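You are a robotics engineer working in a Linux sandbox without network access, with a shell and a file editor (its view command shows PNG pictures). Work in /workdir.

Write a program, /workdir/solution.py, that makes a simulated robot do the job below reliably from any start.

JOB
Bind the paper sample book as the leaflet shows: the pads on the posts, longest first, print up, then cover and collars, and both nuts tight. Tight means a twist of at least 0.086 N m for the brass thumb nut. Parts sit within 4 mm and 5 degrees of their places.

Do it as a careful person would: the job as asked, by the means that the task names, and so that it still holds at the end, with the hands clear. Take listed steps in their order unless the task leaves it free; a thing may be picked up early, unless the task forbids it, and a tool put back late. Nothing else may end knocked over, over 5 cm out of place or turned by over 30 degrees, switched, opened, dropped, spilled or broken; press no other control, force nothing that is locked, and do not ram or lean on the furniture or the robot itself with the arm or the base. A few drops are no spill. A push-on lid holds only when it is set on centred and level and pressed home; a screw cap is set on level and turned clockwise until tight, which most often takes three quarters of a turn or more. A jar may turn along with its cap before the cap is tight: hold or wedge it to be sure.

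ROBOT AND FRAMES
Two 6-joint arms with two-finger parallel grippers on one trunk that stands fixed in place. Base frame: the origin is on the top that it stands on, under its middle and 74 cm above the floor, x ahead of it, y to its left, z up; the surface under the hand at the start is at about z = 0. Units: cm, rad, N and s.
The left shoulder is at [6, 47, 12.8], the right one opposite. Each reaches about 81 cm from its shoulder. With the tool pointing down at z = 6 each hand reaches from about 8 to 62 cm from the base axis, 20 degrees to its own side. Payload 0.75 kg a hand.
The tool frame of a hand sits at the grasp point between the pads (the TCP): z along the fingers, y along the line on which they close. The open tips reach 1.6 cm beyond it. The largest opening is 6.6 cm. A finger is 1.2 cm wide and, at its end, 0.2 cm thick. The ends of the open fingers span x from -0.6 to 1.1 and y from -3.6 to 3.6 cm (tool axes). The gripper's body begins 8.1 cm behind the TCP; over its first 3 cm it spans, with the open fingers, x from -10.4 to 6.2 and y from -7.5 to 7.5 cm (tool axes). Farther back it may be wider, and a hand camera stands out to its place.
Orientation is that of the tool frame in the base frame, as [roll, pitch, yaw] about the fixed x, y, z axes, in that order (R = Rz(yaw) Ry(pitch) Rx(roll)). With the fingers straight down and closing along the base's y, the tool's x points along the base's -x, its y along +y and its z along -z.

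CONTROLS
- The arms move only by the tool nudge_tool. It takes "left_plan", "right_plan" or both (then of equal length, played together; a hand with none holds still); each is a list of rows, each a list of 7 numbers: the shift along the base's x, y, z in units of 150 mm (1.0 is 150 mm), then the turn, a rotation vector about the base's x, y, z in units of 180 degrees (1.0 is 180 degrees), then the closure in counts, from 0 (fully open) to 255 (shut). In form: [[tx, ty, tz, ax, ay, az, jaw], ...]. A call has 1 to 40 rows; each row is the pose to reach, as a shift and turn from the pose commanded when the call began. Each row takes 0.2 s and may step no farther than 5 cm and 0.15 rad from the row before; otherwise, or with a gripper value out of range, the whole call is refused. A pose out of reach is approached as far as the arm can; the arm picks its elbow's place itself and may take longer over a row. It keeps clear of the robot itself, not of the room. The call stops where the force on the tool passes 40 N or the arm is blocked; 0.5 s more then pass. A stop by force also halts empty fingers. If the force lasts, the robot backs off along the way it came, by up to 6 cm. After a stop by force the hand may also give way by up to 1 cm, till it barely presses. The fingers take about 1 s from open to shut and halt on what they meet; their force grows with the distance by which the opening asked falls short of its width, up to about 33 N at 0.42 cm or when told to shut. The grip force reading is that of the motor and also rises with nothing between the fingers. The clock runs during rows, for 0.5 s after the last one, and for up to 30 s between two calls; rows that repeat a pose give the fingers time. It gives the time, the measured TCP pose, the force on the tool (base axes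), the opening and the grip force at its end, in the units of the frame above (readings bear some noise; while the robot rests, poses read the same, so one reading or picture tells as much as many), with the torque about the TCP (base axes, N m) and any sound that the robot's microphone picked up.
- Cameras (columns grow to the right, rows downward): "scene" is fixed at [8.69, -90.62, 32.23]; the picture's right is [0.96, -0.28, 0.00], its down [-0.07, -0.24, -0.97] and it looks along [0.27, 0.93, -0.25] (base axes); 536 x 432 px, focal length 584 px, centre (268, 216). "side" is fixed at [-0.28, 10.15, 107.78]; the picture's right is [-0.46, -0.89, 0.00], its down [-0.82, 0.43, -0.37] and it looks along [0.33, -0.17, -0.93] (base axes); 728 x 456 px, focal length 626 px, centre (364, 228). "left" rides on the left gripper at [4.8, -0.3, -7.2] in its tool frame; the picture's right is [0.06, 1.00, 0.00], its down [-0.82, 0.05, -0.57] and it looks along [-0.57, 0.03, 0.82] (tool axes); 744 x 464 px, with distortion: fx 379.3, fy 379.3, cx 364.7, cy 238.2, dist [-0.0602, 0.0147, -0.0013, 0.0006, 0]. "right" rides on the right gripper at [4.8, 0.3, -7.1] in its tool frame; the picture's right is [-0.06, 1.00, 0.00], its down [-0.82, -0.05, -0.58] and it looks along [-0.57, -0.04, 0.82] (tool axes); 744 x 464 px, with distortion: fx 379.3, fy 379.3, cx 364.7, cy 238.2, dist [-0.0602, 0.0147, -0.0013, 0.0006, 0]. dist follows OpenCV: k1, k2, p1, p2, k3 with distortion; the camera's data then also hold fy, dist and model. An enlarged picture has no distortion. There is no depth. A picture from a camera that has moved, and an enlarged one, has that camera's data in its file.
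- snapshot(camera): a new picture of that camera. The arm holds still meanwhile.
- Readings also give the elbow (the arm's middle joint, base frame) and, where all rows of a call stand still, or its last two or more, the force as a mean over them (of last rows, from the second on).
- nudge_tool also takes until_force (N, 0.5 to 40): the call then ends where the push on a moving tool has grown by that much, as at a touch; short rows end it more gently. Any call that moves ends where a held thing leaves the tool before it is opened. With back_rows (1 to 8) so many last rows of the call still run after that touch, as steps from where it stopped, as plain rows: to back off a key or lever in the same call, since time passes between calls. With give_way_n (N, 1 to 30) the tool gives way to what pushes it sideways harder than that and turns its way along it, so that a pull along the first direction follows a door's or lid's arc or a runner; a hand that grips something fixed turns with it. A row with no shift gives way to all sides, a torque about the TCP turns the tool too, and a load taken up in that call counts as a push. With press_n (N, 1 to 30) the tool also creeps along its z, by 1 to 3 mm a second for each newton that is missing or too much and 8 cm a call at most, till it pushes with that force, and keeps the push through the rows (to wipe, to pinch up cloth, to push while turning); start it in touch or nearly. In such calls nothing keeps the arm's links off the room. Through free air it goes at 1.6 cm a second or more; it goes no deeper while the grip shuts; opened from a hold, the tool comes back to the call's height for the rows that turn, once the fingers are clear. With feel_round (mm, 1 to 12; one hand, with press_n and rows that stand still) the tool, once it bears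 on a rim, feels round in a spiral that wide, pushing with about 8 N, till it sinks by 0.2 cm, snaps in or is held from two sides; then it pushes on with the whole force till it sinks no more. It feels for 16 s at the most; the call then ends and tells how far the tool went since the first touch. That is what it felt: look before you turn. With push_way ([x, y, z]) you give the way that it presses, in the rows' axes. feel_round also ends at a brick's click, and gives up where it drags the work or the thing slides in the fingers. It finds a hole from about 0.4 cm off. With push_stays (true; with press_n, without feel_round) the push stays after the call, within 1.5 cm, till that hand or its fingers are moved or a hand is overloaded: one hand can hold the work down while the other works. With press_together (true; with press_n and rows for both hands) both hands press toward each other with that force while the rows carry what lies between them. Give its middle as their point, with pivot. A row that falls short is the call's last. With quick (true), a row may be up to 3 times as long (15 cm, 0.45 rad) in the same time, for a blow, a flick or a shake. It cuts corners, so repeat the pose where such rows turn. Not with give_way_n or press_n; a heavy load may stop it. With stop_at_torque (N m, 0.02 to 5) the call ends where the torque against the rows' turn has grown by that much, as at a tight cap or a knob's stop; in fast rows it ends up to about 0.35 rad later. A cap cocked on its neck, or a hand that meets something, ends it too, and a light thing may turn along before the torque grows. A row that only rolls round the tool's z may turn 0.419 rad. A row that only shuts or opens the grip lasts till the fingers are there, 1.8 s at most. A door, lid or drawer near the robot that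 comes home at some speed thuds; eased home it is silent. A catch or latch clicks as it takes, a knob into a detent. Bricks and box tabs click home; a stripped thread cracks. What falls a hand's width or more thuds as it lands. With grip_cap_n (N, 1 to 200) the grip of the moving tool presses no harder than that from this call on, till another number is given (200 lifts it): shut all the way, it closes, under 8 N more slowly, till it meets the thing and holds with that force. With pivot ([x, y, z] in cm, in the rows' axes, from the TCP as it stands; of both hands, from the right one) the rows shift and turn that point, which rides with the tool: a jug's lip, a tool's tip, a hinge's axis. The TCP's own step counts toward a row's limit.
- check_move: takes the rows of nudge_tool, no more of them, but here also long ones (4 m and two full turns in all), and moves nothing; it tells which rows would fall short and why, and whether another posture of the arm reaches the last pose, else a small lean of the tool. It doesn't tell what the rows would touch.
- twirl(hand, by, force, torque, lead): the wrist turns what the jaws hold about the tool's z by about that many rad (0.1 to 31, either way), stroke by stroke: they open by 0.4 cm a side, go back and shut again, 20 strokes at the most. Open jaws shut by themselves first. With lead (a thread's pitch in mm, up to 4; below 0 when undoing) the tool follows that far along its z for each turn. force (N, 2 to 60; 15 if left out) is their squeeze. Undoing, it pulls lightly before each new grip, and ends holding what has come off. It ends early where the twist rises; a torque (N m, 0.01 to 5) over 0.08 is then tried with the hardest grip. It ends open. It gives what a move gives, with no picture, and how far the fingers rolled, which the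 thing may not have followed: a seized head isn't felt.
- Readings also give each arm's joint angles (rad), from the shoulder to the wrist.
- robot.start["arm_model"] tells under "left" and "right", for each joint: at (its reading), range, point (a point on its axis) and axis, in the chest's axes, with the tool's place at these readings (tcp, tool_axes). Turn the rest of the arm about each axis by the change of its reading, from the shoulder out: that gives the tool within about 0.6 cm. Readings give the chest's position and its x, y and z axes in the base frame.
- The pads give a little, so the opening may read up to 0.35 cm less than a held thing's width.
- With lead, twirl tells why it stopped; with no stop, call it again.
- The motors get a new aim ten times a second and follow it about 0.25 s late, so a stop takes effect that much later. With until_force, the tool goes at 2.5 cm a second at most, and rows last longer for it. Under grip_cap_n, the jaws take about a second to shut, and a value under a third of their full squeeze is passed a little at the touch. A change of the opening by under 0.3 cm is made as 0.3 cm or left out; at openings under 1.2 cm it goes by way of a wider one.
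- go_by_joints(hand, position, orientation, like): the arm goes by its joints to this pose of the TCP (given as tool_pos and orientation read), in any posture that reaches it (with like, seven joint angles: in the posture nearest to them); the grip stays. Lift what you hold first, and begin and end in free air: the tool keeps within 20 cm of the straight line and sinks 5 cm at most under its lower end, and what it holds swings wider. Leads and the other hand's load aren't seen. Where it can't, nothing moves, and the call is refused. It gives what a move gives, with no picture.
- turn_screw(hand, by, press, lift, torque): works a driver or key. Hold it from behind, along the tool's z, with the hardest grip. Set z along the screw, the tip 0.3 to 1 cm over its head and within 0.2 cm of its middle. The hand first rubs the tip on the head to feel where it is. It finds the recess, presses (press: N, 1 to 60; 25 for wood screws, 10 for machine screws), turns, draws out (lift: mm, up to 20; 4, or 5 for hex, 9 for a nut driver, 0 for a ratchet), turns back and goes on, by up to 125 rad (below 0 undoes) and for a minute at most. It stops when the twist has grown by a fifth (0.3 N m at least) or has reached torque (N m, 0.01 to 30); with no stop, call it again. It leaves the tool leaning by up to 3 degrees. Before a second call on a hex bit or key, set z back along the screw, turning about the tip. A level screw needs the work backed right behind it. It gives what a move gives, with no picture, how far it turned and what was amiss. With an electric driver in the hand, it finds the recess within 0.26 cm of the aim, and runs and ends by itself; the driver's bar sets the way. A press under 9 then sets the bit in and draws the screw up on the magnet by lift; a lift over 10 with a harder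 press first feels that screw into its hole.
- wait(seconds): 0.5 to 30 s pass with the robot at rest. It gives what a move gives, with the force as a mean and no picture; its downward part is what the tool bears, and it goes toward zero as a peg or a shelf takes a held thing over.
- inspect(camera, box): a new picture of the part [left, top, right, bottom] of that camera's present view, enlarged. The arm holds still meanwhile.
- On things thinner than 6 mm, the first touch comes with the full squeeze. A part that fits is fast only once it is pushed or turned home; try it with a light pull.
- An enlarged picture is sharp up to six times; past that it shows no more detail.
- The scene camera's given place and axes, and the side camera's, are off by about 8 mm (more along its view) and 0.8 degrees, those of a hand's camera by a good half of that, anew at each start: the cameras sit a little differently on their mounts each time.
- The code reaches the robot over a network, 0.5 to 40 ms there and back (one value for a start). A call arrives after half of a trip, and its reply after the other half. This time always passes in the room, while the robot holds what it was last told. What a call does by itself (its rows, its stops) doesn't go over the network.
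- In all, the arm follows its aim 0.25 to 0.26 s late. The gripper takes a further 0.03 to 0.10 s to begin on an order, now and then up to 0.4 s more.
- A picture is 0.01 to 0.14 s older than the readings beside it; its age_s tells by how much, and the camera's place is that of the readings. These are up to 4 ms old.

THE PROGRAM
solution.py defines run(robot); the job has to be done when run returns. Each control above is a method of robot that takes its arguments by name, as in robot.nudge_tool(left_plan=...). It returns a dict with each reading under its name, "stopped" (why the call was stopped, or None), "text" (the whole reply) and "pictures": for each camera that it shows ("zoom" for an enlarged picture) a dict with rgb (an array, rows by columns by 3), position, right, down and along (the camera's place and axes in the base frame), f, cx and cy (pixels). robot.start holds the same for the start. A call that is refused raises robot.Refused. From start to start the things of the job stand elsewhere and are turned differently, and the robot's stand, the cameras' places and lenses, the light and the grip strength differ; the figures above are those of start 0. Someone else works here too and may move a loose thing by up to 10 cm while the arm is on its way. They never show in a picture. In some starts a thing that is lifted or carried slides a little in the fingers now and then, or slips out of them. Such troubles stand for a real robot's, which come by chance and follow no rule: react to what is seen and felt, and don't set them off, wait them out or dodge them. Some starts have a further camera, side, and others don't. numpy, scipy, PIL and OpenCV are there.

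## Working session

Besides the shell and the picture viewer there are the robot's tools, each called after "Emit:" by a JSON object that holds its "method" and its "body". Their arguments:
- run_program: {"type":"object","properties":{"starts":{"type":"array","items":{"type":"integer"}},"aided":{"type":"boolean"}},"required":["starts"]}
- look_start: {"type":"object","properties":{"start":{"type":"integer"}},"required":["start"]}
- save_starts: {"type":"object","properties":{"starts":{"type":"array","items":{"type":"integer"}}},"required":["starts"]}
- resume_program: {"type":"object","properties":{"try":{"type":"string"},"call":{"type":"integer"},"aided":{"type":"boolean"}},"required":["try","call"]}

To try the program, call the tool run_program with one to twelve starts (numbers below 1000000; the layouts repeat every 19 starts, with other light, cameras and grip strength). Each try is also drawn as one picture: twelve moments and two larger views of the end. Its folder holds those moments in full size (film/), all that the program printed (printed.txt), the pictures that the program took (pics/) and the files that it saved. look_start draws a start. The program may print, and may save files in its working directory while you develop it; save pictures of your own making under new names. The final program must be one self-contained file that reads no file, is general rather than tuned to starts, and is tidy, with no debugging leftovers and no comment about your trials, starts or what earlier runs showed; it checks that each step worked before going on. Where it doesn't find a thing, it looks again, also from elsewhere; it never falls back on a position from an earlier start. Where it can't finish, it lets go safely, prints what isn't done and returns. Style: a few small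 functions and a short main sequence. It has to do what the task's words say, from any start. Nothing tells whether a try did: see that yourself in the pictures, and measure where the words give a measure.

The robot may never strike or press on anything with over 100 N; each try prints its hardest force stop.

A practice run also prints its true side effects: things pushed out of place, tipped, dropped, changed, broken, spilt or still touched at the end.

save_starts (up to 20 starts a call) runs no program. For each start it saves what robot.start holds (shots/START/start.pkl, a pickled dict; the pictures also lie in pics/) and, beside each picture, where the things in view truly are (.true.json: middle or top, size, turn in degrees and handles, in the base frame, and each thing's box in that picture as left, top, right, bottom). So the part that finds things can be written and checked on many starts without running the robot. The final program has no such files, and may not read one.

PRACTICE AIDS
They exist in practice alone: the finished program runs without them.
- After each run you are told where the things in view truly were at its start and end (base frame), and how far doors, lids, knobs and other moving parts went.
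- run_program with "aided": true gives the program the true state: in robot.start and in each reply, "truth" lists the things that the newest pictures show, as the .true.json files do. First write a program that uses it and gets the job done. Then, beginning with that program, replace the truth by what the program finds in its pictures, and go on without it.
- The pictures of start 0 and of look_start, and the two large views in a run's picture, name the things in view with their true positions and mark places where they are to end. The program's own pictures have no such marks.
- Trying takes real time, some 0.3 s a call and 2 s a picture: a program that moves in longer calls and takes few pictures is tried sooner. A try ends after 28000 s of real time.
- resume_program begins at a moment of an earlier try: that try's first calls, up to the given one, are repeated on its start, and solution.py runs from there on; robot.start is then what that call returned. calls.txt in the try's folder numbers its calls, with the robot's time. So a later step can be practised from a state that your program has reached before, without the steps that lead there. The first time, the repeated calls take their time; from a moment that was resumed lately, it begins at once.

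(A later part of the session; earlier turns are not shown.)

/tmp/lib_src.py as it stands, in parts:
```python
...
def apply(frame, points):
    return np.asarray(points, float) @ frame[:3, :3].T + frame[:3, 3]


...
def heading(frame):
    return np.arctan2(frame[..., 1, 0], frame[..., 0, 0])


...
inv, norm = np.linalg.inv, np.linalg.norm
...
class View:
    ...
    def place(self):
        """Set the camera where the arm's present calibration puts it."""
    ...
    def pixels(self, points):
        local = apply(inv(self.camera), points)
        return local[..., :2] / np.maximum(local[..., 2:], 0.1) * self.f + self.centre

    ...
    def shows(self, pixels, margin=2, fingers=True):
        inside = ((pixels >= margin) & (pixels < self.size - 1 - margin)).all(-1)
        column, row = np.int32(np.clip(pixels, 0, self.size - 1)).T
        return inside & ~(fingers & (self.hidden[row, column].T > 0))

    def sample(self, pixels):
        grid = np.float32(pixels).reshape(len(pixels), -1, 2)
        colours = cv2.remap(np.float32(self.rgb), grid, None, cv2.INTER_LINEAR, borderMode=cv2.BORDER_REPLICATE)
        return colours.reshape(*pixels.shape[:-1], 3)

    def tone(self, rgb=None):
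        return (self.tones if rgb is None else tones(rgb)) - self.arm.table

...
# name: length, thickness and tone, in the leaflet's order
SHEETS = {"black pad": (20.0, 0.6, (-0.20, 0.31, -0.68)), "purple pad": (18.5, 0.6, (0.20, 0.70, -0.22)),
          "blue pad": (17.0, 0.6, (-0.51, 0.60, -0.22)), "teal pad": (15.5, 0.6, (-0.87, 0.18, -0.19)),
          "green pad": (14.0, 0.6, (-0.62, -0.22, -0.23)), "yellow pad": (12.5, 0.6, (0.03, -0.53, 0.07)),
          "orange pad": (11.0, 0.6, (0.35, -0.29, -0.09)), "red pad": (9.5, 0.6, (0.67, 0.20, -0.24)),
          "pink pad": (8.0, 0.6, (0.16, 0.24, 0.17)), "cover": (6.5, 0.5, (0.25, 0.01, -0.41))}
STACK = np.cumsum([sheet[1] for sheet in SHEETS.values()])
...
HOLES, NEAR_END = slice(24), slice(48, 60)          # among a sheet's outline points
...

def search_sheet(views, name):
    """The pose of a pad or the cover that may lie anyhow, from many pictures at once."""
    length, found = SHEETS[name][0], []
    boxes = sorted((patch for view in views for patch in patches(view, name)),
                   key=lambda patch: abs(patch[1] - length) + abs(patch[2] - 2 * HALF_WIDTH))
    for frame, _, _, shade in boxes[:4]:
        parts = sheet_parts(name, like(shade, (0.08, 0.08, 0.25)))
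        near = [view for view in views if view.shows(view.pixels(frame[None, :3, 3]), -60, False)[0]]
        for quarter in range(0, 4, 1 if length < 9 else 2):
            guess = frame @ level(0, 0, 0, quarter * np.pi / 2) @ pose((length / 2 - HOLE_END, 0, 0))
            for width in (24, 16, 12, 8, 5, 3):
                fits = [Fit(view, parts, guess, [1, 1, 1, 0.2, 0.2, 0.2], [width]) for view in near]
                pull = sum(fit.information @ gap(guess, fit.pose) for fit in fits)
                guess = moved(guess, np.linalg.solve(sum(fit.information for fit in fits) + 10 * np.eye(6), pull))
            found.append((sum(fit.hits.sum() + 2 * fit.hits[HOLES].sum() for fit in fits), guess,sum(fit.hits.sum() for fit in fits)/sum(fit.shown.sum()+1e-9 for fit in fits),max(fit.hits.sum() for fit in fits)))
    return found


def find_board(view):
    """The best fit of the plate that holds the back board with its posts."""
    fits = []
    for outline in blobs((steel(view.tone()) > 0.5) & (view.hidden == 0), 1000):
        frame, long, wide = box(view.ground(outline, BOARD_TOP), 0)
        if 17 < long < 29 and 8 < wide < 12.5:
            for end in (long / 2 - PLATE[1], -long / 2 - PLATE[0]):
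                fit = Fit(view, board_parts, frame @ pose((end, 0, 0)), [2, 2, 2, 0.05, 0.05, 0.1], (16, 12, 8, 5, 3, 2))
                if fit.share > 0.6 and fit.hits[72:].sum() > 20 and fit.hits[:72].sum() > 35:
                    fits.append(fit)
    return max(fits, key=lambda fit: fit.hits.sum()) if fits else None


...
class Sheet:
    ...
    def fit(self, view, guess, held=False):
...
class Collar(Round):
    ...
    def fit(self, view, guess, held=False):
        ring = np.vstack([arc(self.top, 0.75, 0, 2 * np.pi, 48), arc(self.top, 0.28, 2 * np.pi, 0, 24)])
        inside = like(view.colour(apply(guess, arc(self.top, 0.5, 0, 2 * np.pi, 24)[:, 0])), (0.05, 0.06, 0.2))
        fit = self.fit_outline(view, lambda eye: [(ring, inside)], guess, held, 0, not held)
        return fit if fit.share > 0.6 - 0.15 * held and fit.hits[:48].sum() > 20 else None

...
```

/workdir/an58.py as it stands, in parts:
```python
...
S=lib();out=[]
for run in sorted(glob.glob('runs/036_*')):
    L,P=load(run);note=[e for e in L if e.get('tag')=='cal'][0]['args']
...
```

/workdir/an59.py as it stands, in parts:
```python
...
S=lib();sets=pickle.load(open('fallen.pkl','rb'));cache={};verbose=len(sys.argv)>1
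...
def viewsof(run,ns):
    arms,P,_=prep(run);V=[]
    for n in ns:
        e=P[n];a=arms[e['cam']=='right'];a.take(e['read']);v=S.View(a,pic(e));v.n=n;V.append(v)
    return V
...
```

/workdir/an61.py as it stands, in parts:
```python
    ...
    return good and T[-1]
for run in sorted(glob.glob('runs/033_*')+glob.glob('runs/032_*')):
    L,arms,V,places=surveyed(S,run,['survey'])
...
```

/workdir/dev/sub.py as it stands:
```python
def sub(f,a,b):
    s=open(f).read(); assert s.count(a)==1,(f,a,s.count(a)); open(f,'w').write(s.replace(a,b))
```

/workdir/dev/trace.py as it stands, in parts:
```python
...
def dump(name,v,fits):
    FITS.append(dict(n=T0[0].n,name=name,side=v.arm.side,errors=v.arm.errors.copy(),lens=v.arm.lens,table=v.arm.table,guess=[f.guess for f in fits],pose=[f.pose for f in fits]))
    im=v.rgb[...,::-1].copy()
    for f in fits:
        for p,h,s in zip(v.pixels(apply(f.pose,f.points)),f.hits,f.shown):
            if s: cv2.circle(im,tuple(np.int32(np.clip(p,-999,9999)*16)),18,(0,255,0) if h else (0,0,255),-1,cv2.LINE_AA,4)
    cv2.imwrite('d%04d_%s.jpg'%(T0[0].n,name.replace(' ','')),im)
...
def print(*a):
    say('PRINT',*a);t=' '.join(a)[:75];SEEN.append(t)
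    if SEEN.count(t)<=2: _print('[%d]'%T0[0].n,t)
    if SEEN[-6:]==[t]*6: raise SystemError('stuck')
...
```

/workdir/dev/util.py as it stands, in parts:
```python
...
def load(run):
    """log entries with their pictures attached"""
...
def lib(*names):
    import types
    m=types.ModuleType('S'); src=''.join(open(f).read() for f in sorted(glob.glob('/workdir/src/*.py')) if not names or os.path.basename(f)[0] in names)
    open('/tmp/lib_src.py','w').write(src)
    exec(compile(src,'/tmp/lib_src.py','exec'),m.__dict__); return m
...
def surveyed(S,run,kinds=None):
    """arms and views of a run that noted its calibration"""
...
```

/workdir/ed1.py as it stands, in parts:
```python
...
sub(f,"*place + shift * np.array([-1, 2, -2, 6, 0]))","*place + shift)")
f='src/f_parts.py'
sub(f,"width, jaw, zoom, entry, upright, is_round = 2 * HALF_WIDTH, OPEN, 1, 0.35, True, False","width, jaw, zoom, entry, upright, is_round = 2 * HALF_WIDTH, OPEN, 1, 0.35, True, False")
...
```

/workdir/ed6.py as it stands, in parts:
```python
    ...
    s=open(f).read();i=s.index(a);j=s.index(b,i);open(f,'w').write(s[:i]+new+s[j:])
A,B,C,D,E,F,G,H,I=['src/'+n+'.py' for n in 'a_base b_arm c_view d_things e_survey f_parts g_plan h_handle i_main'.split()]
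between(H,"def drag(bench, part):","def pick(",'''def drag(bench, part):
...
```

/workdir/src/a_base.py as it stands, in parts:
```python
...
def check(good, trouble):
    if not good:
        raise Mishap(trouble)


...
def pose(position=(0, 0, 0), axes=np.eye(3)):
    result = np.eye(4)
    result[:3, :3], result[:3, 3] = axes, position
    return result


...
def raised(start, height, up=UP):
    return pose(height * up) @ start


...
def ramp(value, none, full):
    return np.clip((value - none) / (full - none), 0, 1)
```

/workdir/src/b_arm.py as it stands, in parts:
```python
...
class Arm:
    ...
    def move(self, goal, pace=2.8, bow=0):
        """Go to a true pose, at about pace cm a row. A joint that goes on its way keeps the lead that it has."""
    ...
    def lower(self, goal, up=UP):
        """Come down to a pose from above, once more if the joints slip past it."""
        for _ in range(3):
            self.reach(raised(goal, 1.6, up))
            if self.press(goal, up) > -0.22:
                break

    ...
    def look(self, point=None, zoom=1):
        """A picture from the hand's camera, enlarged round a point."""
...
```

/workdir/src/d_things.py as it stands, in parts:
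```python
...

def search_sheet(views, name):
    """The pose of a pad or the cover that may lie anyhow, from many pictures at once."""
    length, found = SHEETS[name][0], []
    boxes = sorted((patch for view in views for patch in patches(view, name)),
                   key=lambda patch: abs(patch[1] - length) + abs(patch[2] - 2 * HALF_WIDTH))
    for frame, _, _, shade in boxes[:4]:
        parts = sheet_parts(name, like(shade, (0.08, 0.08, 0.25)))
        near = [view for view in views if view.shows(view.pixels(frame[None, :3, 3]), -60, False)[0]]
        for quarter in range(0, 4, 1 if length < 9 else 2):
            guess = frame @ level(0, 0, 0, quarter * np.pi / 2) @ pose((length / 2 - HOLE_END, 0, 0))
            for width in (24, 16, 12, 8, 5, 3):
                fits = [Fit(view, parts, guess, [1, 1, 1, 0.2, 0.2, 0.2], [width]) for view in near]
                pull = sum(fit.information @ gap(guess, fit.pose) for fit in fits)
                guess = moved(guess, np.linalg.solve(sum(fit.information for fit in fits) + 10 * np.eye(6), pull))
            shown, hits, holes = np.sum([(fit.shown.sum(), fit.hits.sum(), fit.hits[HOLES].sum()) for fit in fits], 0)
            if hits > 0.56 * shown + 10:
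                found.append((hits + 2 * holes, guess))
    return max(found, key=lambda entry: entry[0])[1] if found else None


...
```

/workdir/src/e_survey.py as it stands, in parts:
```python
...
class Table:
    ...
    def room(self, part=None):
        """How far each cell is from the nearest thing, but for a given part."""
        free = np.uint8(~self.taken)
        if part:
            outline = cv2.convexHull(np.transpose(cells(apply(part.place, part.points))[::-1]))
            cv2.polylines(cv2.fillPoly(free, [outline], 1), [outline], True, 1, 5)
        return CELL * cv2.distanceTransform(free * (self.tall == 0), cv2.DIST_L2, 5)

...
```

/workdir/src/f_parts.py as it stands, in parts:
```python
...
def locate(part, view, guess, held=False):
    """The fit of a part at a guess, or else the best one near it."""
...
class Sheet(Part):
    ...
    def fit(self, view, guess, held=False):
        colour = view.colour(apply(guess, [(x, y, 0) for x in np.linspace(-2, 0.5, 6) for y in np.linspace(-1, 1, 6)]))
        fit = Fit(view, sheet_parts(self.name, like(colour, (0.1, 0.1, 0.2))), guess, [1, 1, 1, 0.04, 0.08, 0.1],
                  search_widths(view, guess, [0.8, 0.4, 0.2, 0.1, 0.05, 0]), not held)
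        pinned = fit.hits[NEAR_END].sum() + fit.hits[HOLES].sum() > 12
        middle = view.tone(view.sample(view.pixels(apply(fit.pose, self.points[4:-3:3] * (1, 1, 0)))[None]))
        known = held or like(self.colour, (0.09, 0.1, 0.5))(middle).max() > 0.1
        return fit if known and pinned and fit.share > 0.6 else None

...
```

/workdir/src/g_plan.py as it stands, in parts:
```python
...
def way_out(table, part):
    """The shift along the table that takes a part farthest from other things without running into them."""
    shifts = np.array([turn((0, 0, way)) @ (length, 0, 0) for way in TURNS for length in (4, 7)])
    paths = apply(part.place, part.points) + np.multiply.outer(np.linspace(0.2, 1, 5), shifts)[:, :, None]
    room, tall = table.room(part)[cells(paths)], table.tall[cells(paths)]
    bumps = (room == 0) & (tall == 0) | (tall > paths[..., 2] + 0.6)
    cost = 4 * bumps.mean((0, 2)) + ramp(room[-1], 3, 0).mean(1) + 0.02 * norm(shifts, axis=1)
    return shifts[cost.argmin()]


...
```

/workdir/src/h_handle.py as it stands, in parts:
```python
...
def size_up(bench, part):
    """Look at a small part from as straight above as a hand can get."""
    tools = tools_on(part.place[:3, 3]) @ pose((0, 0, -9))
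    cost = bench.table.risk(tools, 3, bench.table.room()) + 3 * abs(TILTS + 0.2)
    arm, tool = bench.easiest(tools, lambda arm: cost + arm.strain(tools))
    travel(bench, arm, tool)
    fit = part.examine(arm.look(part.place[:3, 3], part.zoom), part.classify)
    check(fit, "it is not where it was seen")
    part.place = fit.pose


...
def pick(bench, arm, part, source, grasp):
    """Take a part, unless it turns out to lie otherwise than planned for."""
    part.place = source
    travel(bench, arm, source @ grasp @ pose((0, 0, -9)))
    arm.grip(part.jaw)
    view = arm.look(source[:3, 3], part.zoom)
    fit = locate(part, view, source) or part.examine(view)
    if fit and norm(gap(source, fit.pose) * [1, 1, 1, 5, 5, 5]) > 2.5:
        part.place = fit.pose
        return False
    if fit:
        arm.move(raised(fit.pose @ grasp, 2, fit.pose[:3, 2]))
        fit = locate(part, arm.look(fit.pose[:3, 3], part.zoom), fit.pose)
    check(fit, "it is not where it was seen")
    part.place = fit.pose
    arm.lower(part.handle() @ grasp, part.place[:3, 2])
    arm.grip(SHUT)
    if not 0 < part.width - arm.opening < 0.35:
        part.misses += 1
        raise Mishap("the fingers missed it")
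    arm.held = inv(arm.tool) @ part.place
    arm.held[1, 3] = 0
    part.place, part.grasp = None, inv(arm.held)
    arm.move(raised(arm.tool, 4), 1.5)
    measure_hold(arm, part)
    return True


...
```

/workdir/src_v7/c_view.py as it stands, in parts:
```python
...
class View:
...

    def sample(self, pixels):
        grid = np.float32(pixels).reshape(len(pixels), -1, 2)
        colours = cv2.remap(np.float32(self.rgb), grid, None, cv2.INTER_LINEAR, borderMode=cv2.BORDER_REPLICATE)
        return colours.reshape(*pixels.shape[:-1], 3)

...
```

View /workdir/v.png

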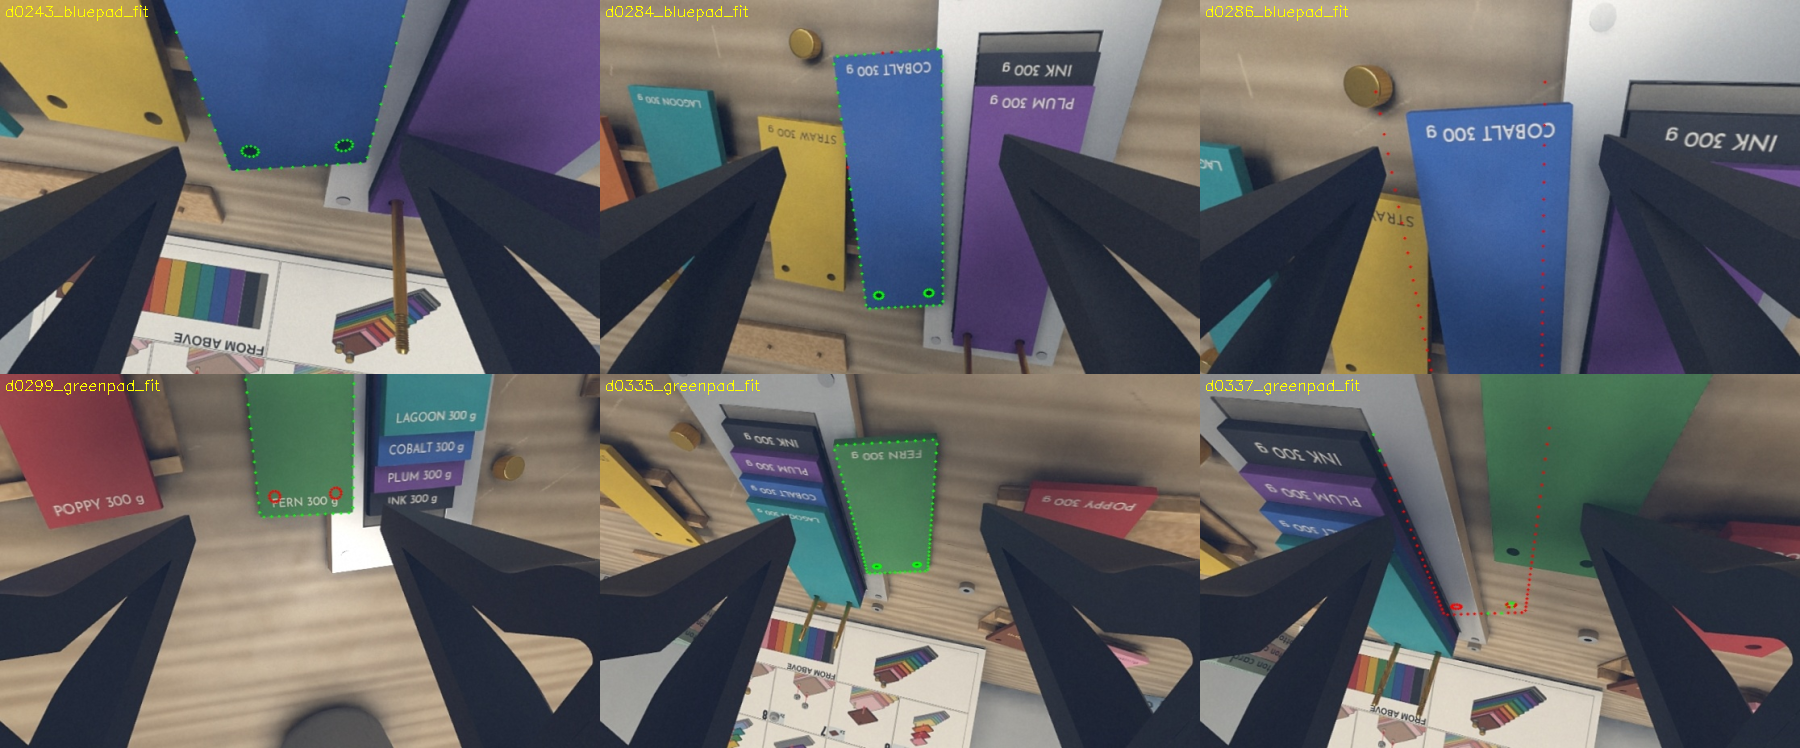

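```bash
cd /workdir; sed -i "s/glob.glob('runs\/036_\*')/glob.glob('runs\/036_*')+glob.glob('runs\/039_*')/" an58.py; python an58.py | wc -l; cat > an62.py <<'EOF'
from an59 import *
import re
src=open('/tmp/lib_src.py').read();i=src.index('def search_sheet');j=src.index('def find_board')
f=src[i:j].replace('found.append((hits + 2 * holes, guess))','found.append((shown,hits,holes,sum(fit.shown[HOLES].sum() for fit in fits),guess))').replace('return max(found, key=lambda entry: entry[0])[1] if found else None','return found')
exec(f,S.__dict__);out=[]
for run,name,ns,t in sets:
    if '039' not in run and ns[0]%3: continue
    if name=='red pad' and '134' in run: continue
    r=S.search_sheet(viewsof(run,ns),name);L=S.SHEETS[name][0]
    e=[(*x[:4],np.linalg.norm(S.apply(x[4],(S.HOLE_END-L/2,0,-.3))-t['centre'])<1.2 and abs((np.degrees(S.heading(x[4]))-90-t['yaw']+180)%360-180)<10) for x in r]
    out.append((run,ns[0],name,e))
pickle.dump(out,open('dir.pkl','wb'))
EOF
time python an62.py; python - <<'EOF'
import pickle,numpy as np
out=pickle.load(open('/workdir/dir.pkl','rb'))
print(len(out))
for o in out:
    if not any(e[4] for e in o[3]): print('none right',o[:3],[tuple(map(int,e)) for e in o[3]])
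for nm,key in dict(w2=lambda e:e[1]+2*e[2],w6=lambda e:e[1]+6*e[2],holes=lambda e:e[2],share=lambda e:e[1]/(e[0]+30),hs=lambda e:e[2]/(e[3]+10),mix=lambda e:e[1]/(e[0]+100)+e[2]/(e[3]+20),net=lambda e:2*e[1]-e[0]+2*(2*e[2]-e[3])).items():
    bad=[(o[0][-3:],o[1]) for o in out if any(e[4] for e in o[3]) and not max(o[3],key=key)[4]]
    print(nm,bad)
for o in out:
    if any(e[4] for e in o[3]) and not max(o[3],key=lambda e:e[1]+2*e[2])[4]: print(o[:3],[tuple(map(int,e)) for e in o[3]])
EOF
```

```text
171
123
w2 [('123', 327), ('143', 267), ('147', 126)]
w6 [('123', 327), ('147', 126)]
holes [('123', 327)]
share [('123', 327), ('143', 267)]
hs [('123', 327)]
mix [('123', 327)]
net [('123', 327)]
('runs/039_start123', 327, 'teal pad') [(296, 193, 3, 48, 1), (345, 232, 31, 102, 0), (296, 192, 5, 48, 1), (345, 229, 4, 103, 0), (297, 193, 5, 48, 1), (345, 228, 6, 103, 0), (297, 195, 3, 48, 1), (344, 234, 11, 102, 0)]
('runs/039_start143', 267, 'green pad') [(488, 369, 24, 96, 1), (565, 431, 15, 149, 0), (488, 369, 24, 96, 1), (565, 431, 15, 149, 0), (486, 362, 26, 95, 1), (565, 432, 16, 149, 0), (484, 362, 28, 93, 1), (565, 430, 16, 149, 0)]
('runs/039_start147', 126, 'blue pad') [(537, 394, 17, 113, 1), (618, 434, 12, 189, 0), (537, 394, 19, 113, 1), (618, 437, 14, 189, 0), (537, 394, 18, 113, 1), (618, 438, 14, 189, 0), (537, 391, 15, 113, 1), (618, 437, 13, 189, 0)]
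real	4m18.483s
user	4m0.155s
sys	0m12.235s
```

```bash
cd /workdir; cat > an62.py <<'EOF'
from an59 import *
import re
src=open('/tmp/lib_src.py').read();i=src.index('def search_sheet');j=src.index('def find_board')
f=src[i:j].replace('boxes[:4]','boxes[:2]').replace('found.append((hits + 2 * holes, guess))','found.append((shown,hits,holes,sum(fit.shown[HOLES].sum() for fit in fits),guess,[probe(fit) for fit in fits]))').replace('return max(found, key=lambda entry: entry[0])[1] if found else None','return found')
def probe(fit):
    v=fit.view;g=np.dstack([*np.meshgrid(np.arange(-1,1.01,.1),np.arange(-2.4,2.41,.1),indexing='ij'),np.zeros((21,49))])
    px=v.pixels(S.apply(fit.pose,g))
    return v.tone(v.sample(px)).astype(np.float16),v.shows(px).all(),fit.share
S.probe=probe
exec(f,S.__dict__);out=[]
def add(run,n,name,V,centre,yaw):
    r=S.search_sheet(V,name);L=S.SHEETS[name][0]
    e=[(*x[:4],np.linalg.norm(S.apply(x[4],(S.HOLE_END-L/2,0,-.3))-centre)<1.2 and abs((np.degrees(S.heading(x[4]))-90-yaw+180)%360-180)<10,x[5]) for x in r]
    out.append((run,n,name,e))
for run,name,ns,t in sets:
    if '039' not in run and ns[0]%3: continue
    if name=='red pad' and '134' in run: continue
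    add(run,ns[0],name,viewsof(run,ns),t['centre'],t['yaw'])
for run in sorted(glob.glob('runs/033_*')):
    L,arms,V,places=surveyed(S,run,['survey'])
    for name in ('black pad','purple pad','red pad','pink pad','cover'):
        add(run,0,name,V[:14],S.apply(places[name],(S.HOLE_END-S.SHEETS[name][0]/2,0,-.3)),np.degrees(S.heading(places[name]))-90)
pickle.dump(out,open('dir.pkl','wb'))
EOF
time python an62.py; cat > an63.py <<'EOF'
import pickle,numpy as np
out=pickle.load(open('/workdir/dir.pkl','rb'));print(len(out))
X,Y=np.meshgrid(np.arange(-1,1.01,.1),np.arange(-2.4,2.41,.1),indexing='ij')
hole=[np.hypot(X,Y-s)<.25 for s in(-1.8,1.8)];band=(abs(Y)<1.1)&(X>-.3)&(X<.7)
def marks(e):
    r=[]
    for t,ok,share in e[5]:
        if ok and share>.4:
            t=np.float32(t);d=np.linalg.norm(t-np.median(t.reshape(-1,3),0),axis=2)
            r.append((min(d[h].mean() for h in hole),d[band].mean()))
    return np.array(r).reshape(-1,2)
for o in out:
    if not any(e[4] for e in o[3]): print('none right',o[:3])
for nm,key in dict(hole=lambda m:np.mean(m[:,0]),diff=lambda m:np.mean(m[:,0]-m[:,1]),diff2=lambda m:np.mean(m[:,0]-2*m[:,1]),sum=lambda m:np.sum(m[:,0]-2*m[:,1]),sum1=lambda m:np.sum(m[:,0]-m[:,1])).items():
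    ms=[]
    for o in out:
        sc=[(key(marks(e)) if len(marks(e)) else 0,e[4]) for e in o[3]]
        t=[s for s,g in sc if g];f=[s for s,g in sc if not g]
        if t and f: ms.append((round(float(max(t)-max(f)),2),round(float(max(t)),2),o[0][-3:],o[1],o[2]))
    print(nm,sorted(ms)[:6])
EOF
python an63.py
```

```text
183
none right ('runs/039_start133', 245, 'teal pad')
none right ('runs/033_start122', 0, 'black pad')
hole [(-0.19, 0.0, '123', 327, 'teal pad'), (-0.05, 0.0, '120', 377, 'green pad'), (-0.04, 0.0, '145', 138, 'blue pad'), (-0.04, 0.0, '145', 723, 'orange pad'), (-0.03, 0.0, '123', 502, 'green pad'), (-0.02, 0.0, '130', 414, 'yellow pad')]
diff [(0.06, 0.0, '130', 414, 'yellow pad'), (0.06, 0.01, '143', 426, 'yellow pad'), (0.06, 0.05, '133', 297, 'orange pad'), (0.07, 0.0, '145', 723, 'orange pad'), (0.07, 0.05, '133', 387, 'orange pad'), (0.09, 0.0, '123', 327, 'teal pad')]
diff2 [(0.1, 0.01, '133', 297, 'orange pad'), (0.11, -0.03, '143', 426, 'yellow pad'), (0.11, 0.02, '133', 387, 'orange pad'), (0.14, 0.0, '130', 414, 'yellow pad'), (0.17, 0.0, '145', 723, 'orange pad'), (0.22, 0.1, '133', 267, 'orange pad')]
sum [(0.41, 0.0, '130', 414, 'yellow pad'), (0.43, -0.14, '143', 426, 'yellow pad'), (0.48, 0.04, '133', 297, 'orange pad'), (0.51, 0.05, '133', 387, 'orange pad'), (0.59, 0.41, '125', 0, 'cover'), (0.68, 0.0, '145', 723, 'orange pad')]
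sum1 [(0.17, 0.0, '130', 414, 'yellow pad'), (0.18, 0.0, '123', 327, 'teal pad'), (0.22, 0.14, '133', 297, 'orange pad'), (0.25, 0.15, '133', 387, 'orange pad'), (0.26, 0.05, '143', 426, 'yellow pad'), (0.27, 0.0, '145', 723, 'orange pad')]
real	3m54.721s
user	3m42.060s
sys	0m9.837s
```

```bash
cd /workdir; cat > ed7.py <<'EOF'
import sys;sys.path.insert(0,'dev')
from sub import sub
def between(f,a,b,new):
    s=open(f).read();i=s.index(a);j=s.index(b,i);open(f,'w').write(s[:i]+new+s[j:])
A,B,C,D,E,F,G,H,I=['src/'+n+'.py' for n in 'a_base b_arm c_view d_things e_survey f_parts g_plan h_handle i_main'.split()]
between(D,"            shown, hits, holes = np.sum(","    return max(found, key=lambda entry","""            if sum(fit.hits.sum() - 0.56 * fit.shown.sum() for fit in fits) > 10:
                found.append((sum(right_end(fit) for fit in fits if fit.share > 0.4), guess))
""")
sub(D,"def search_sheet(views, name):",'''def right_end(fit):
    """Above 0 if a sheet's fit has its holes on holes, below 0 if it has them on the print."""
    pixels = fit.view.pixels(apply(fit.pose, np.dstack([*np.mgrid[-2:7, -19:20] / 10, np.zeros((9, 39))])))
    tone = fit.view.tone(fit.view.sample(pixels))
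    marks = norm(tone - np.median(tone, (0, 1)), axis=2)
    holes, between = min(marks[1:4, :3].mean(), marks[1:4, -3:].mean()), marks[:, 9:-9].mean()
    return fit.view.shows(pixels).all() * (holes - 2 * between)


def search_sheet(views, name):''')
sub(D,"if view.shows(view.pixels(frame[None, :3, 3]), -60, False)[0]]","if view.covers(frame, -60)]")
sub(C,"    def sample(self, pixels):",'''    def covers(self, frame, margin):
        return self.shows(self.pixels(frame[None, :3, 3]), margin, False)[0]

    def sample(self, pixels):''')
between(H,"    if fit:\n        arm.move(raised(fit.pose @ grasp, 2","    part.place = fit.pose\n    arm.lower(","""    if fit:
        arm.move(raised(fit.pose @ grasp, 2, fit.pose[:3, 2]))
        view = arm.look(fit.pose[:3, 3], part.zoom)
        fit = locate(part, view, fit.pose) if view.covers(fit.pose, 20) else fit
    check(fit, "it is not where it was seen")
""")
sub(G,"""    cost = 4 * bumps.mean((0, 2)) + ramp(room[-1], 3, 0).mean(1) + 0.02 * norm(shifts, axis=1)
    return shifts[cost.argmin()]
""","""    slope = shifts @ part.place[:3, 2] / norm(shifts, axis=1)
    cost = 4 * bumps.mean((0, 2)) + ramp(room[-1], 3, 0).mean(1) + 6 * slope ** 2 + 0.02 * norm(shifts, axis=1)
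    return shifts[cost.argmin()]
""")
EOF
python ed7.py; sed -i 's/S.HOLE_END-part.length\/2,0,-part.foot\/2));err=c-t\[.centre.\];tilt/S.HOLE_END-part.length\/2,0,-part.foot\/2));dy=(np.degrees(S.heading(p))-90-t["yaw"]+180)%360-180;err=c-t["centre"];tilt/; s/abs(tilt-t\[.tilt.\])>8;/abs(tilt-t["tilt"])>11 or abs(dy)>10;/' an59.py; time python an59.py; python - <<'EOF'
import glob,re,numpy as np
sh=[]
for run in sorted(glob.glob('/workdir/runs/03[369]_*')):
    T=open(run+'/trace.txt').read().split('\n');name=None
    for i,l in enumerate(T):
        if 'PLAN ' in l and 'FAIL' not in l: name=l.split('PLAN ')[1].split()[0]
        if '  fit ok' in l and name not in('nut','collar'): sh.append((float(l.split()[3]),run[-12:],l.split()[0],'secure'*('  press' in T[i-1])))
print(len(sh),sorted(sh)[:24])
EOF
```

```text
bad 0 of 171
1246 [(0.6, '039_start147', '[158]', ''), (0.64, '036_start151', '[686]', ''), (0.76, '039_start138', '[124]', 'secure'), (0.78, '036_start138', '[533]', 'secure'), (0.78, '036_start143', '[858]', ''), (0.78, '036_start143', '[901]', ''), (0.78, '036_start143', '[944]', ''), (0.78, '036_start143', '[987]', ''), (0.78, '039_start138', '[493]', 'secure'), (0.79, '033_start127', '[88]', 'secure'), (0.79, '036_start138', '[248]', 'secure'), (0.79, '036_start138', '[499]', 'secure'), (0.79, '039_start120', '[133]', 'secure'), (0.79, '039_start130', '[85]', 'secure'), (0.79, '039_start138', '[233]', 'secure'), (0.8, '039_start116', '[91]', 'secure'), (0.8, '039_start120', '[316]', 'secure'), (0.8, '039_start151', '[72]', 'secure'), (0.81, '033_start121', '[63]', 'secure'), (0.81, '033_start125', '[110]', 'secure'), (0.81, '036_start133', '[110]', 'secure'), (0.81, '036_start133', '[216]', 'secure'), (0.81, '036_start138', '[286]', 'secure'), (0.81, '039_start130',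 '[117]', 'secure')]
real	5m32.277s
user	5m21.174s
sys	0m7.487s
```

```bash
cd /workdir; python - <<'EOF'
import sys;sys.path.insert(0,'dev')
from sub import sub
sub('src/f_parts.py',"return fit if known and pinned and fit.share > 0.6 else None","return fit if known and pinned and fit.share > (0.6 if held else 0.66) else None")
EOF
cp -r src src_v8; cat src/*.py > /tmp/all.py; awk 'length>120{print FILENAME":"FNR": "length}' src/*.py; python - <<'EOF'
import re,collections
s=open('/tmp/all.py').read()
names=set(re.findall(r'def (\w+)',s))|set(re.findall(r'^([A-Z_]+(?:, [A-Z_]+)*) =',s,re.M))|set(re.findall(r'self\.(\w+)',s))
for n in sorted(x for y in names for x in y.split(', ')):
    c=len(re.findall(r'\b'+n+r'\b',s))
    if c<2: print('unused',n)
EOF
python -m pyflakes /tmp/all.py; wc /tmp/all.py
```

```text
src/b_arm.py:62: 121
src/b_arm.py:117: 121
src/d_things.py:128: 121
src/e_survey.py:11: 122
src/f_parts.py:108: 122
src/f_parts.py:113: 124
src/f_parts.py:170: 124
src/f_parts.py:186: 121
src/g_plan.py:26: 128
src/h_handle.py:60: 123
unused run
 1422  8659 67491 /tmp/all.py
python3.13: No module named pyflakes
```

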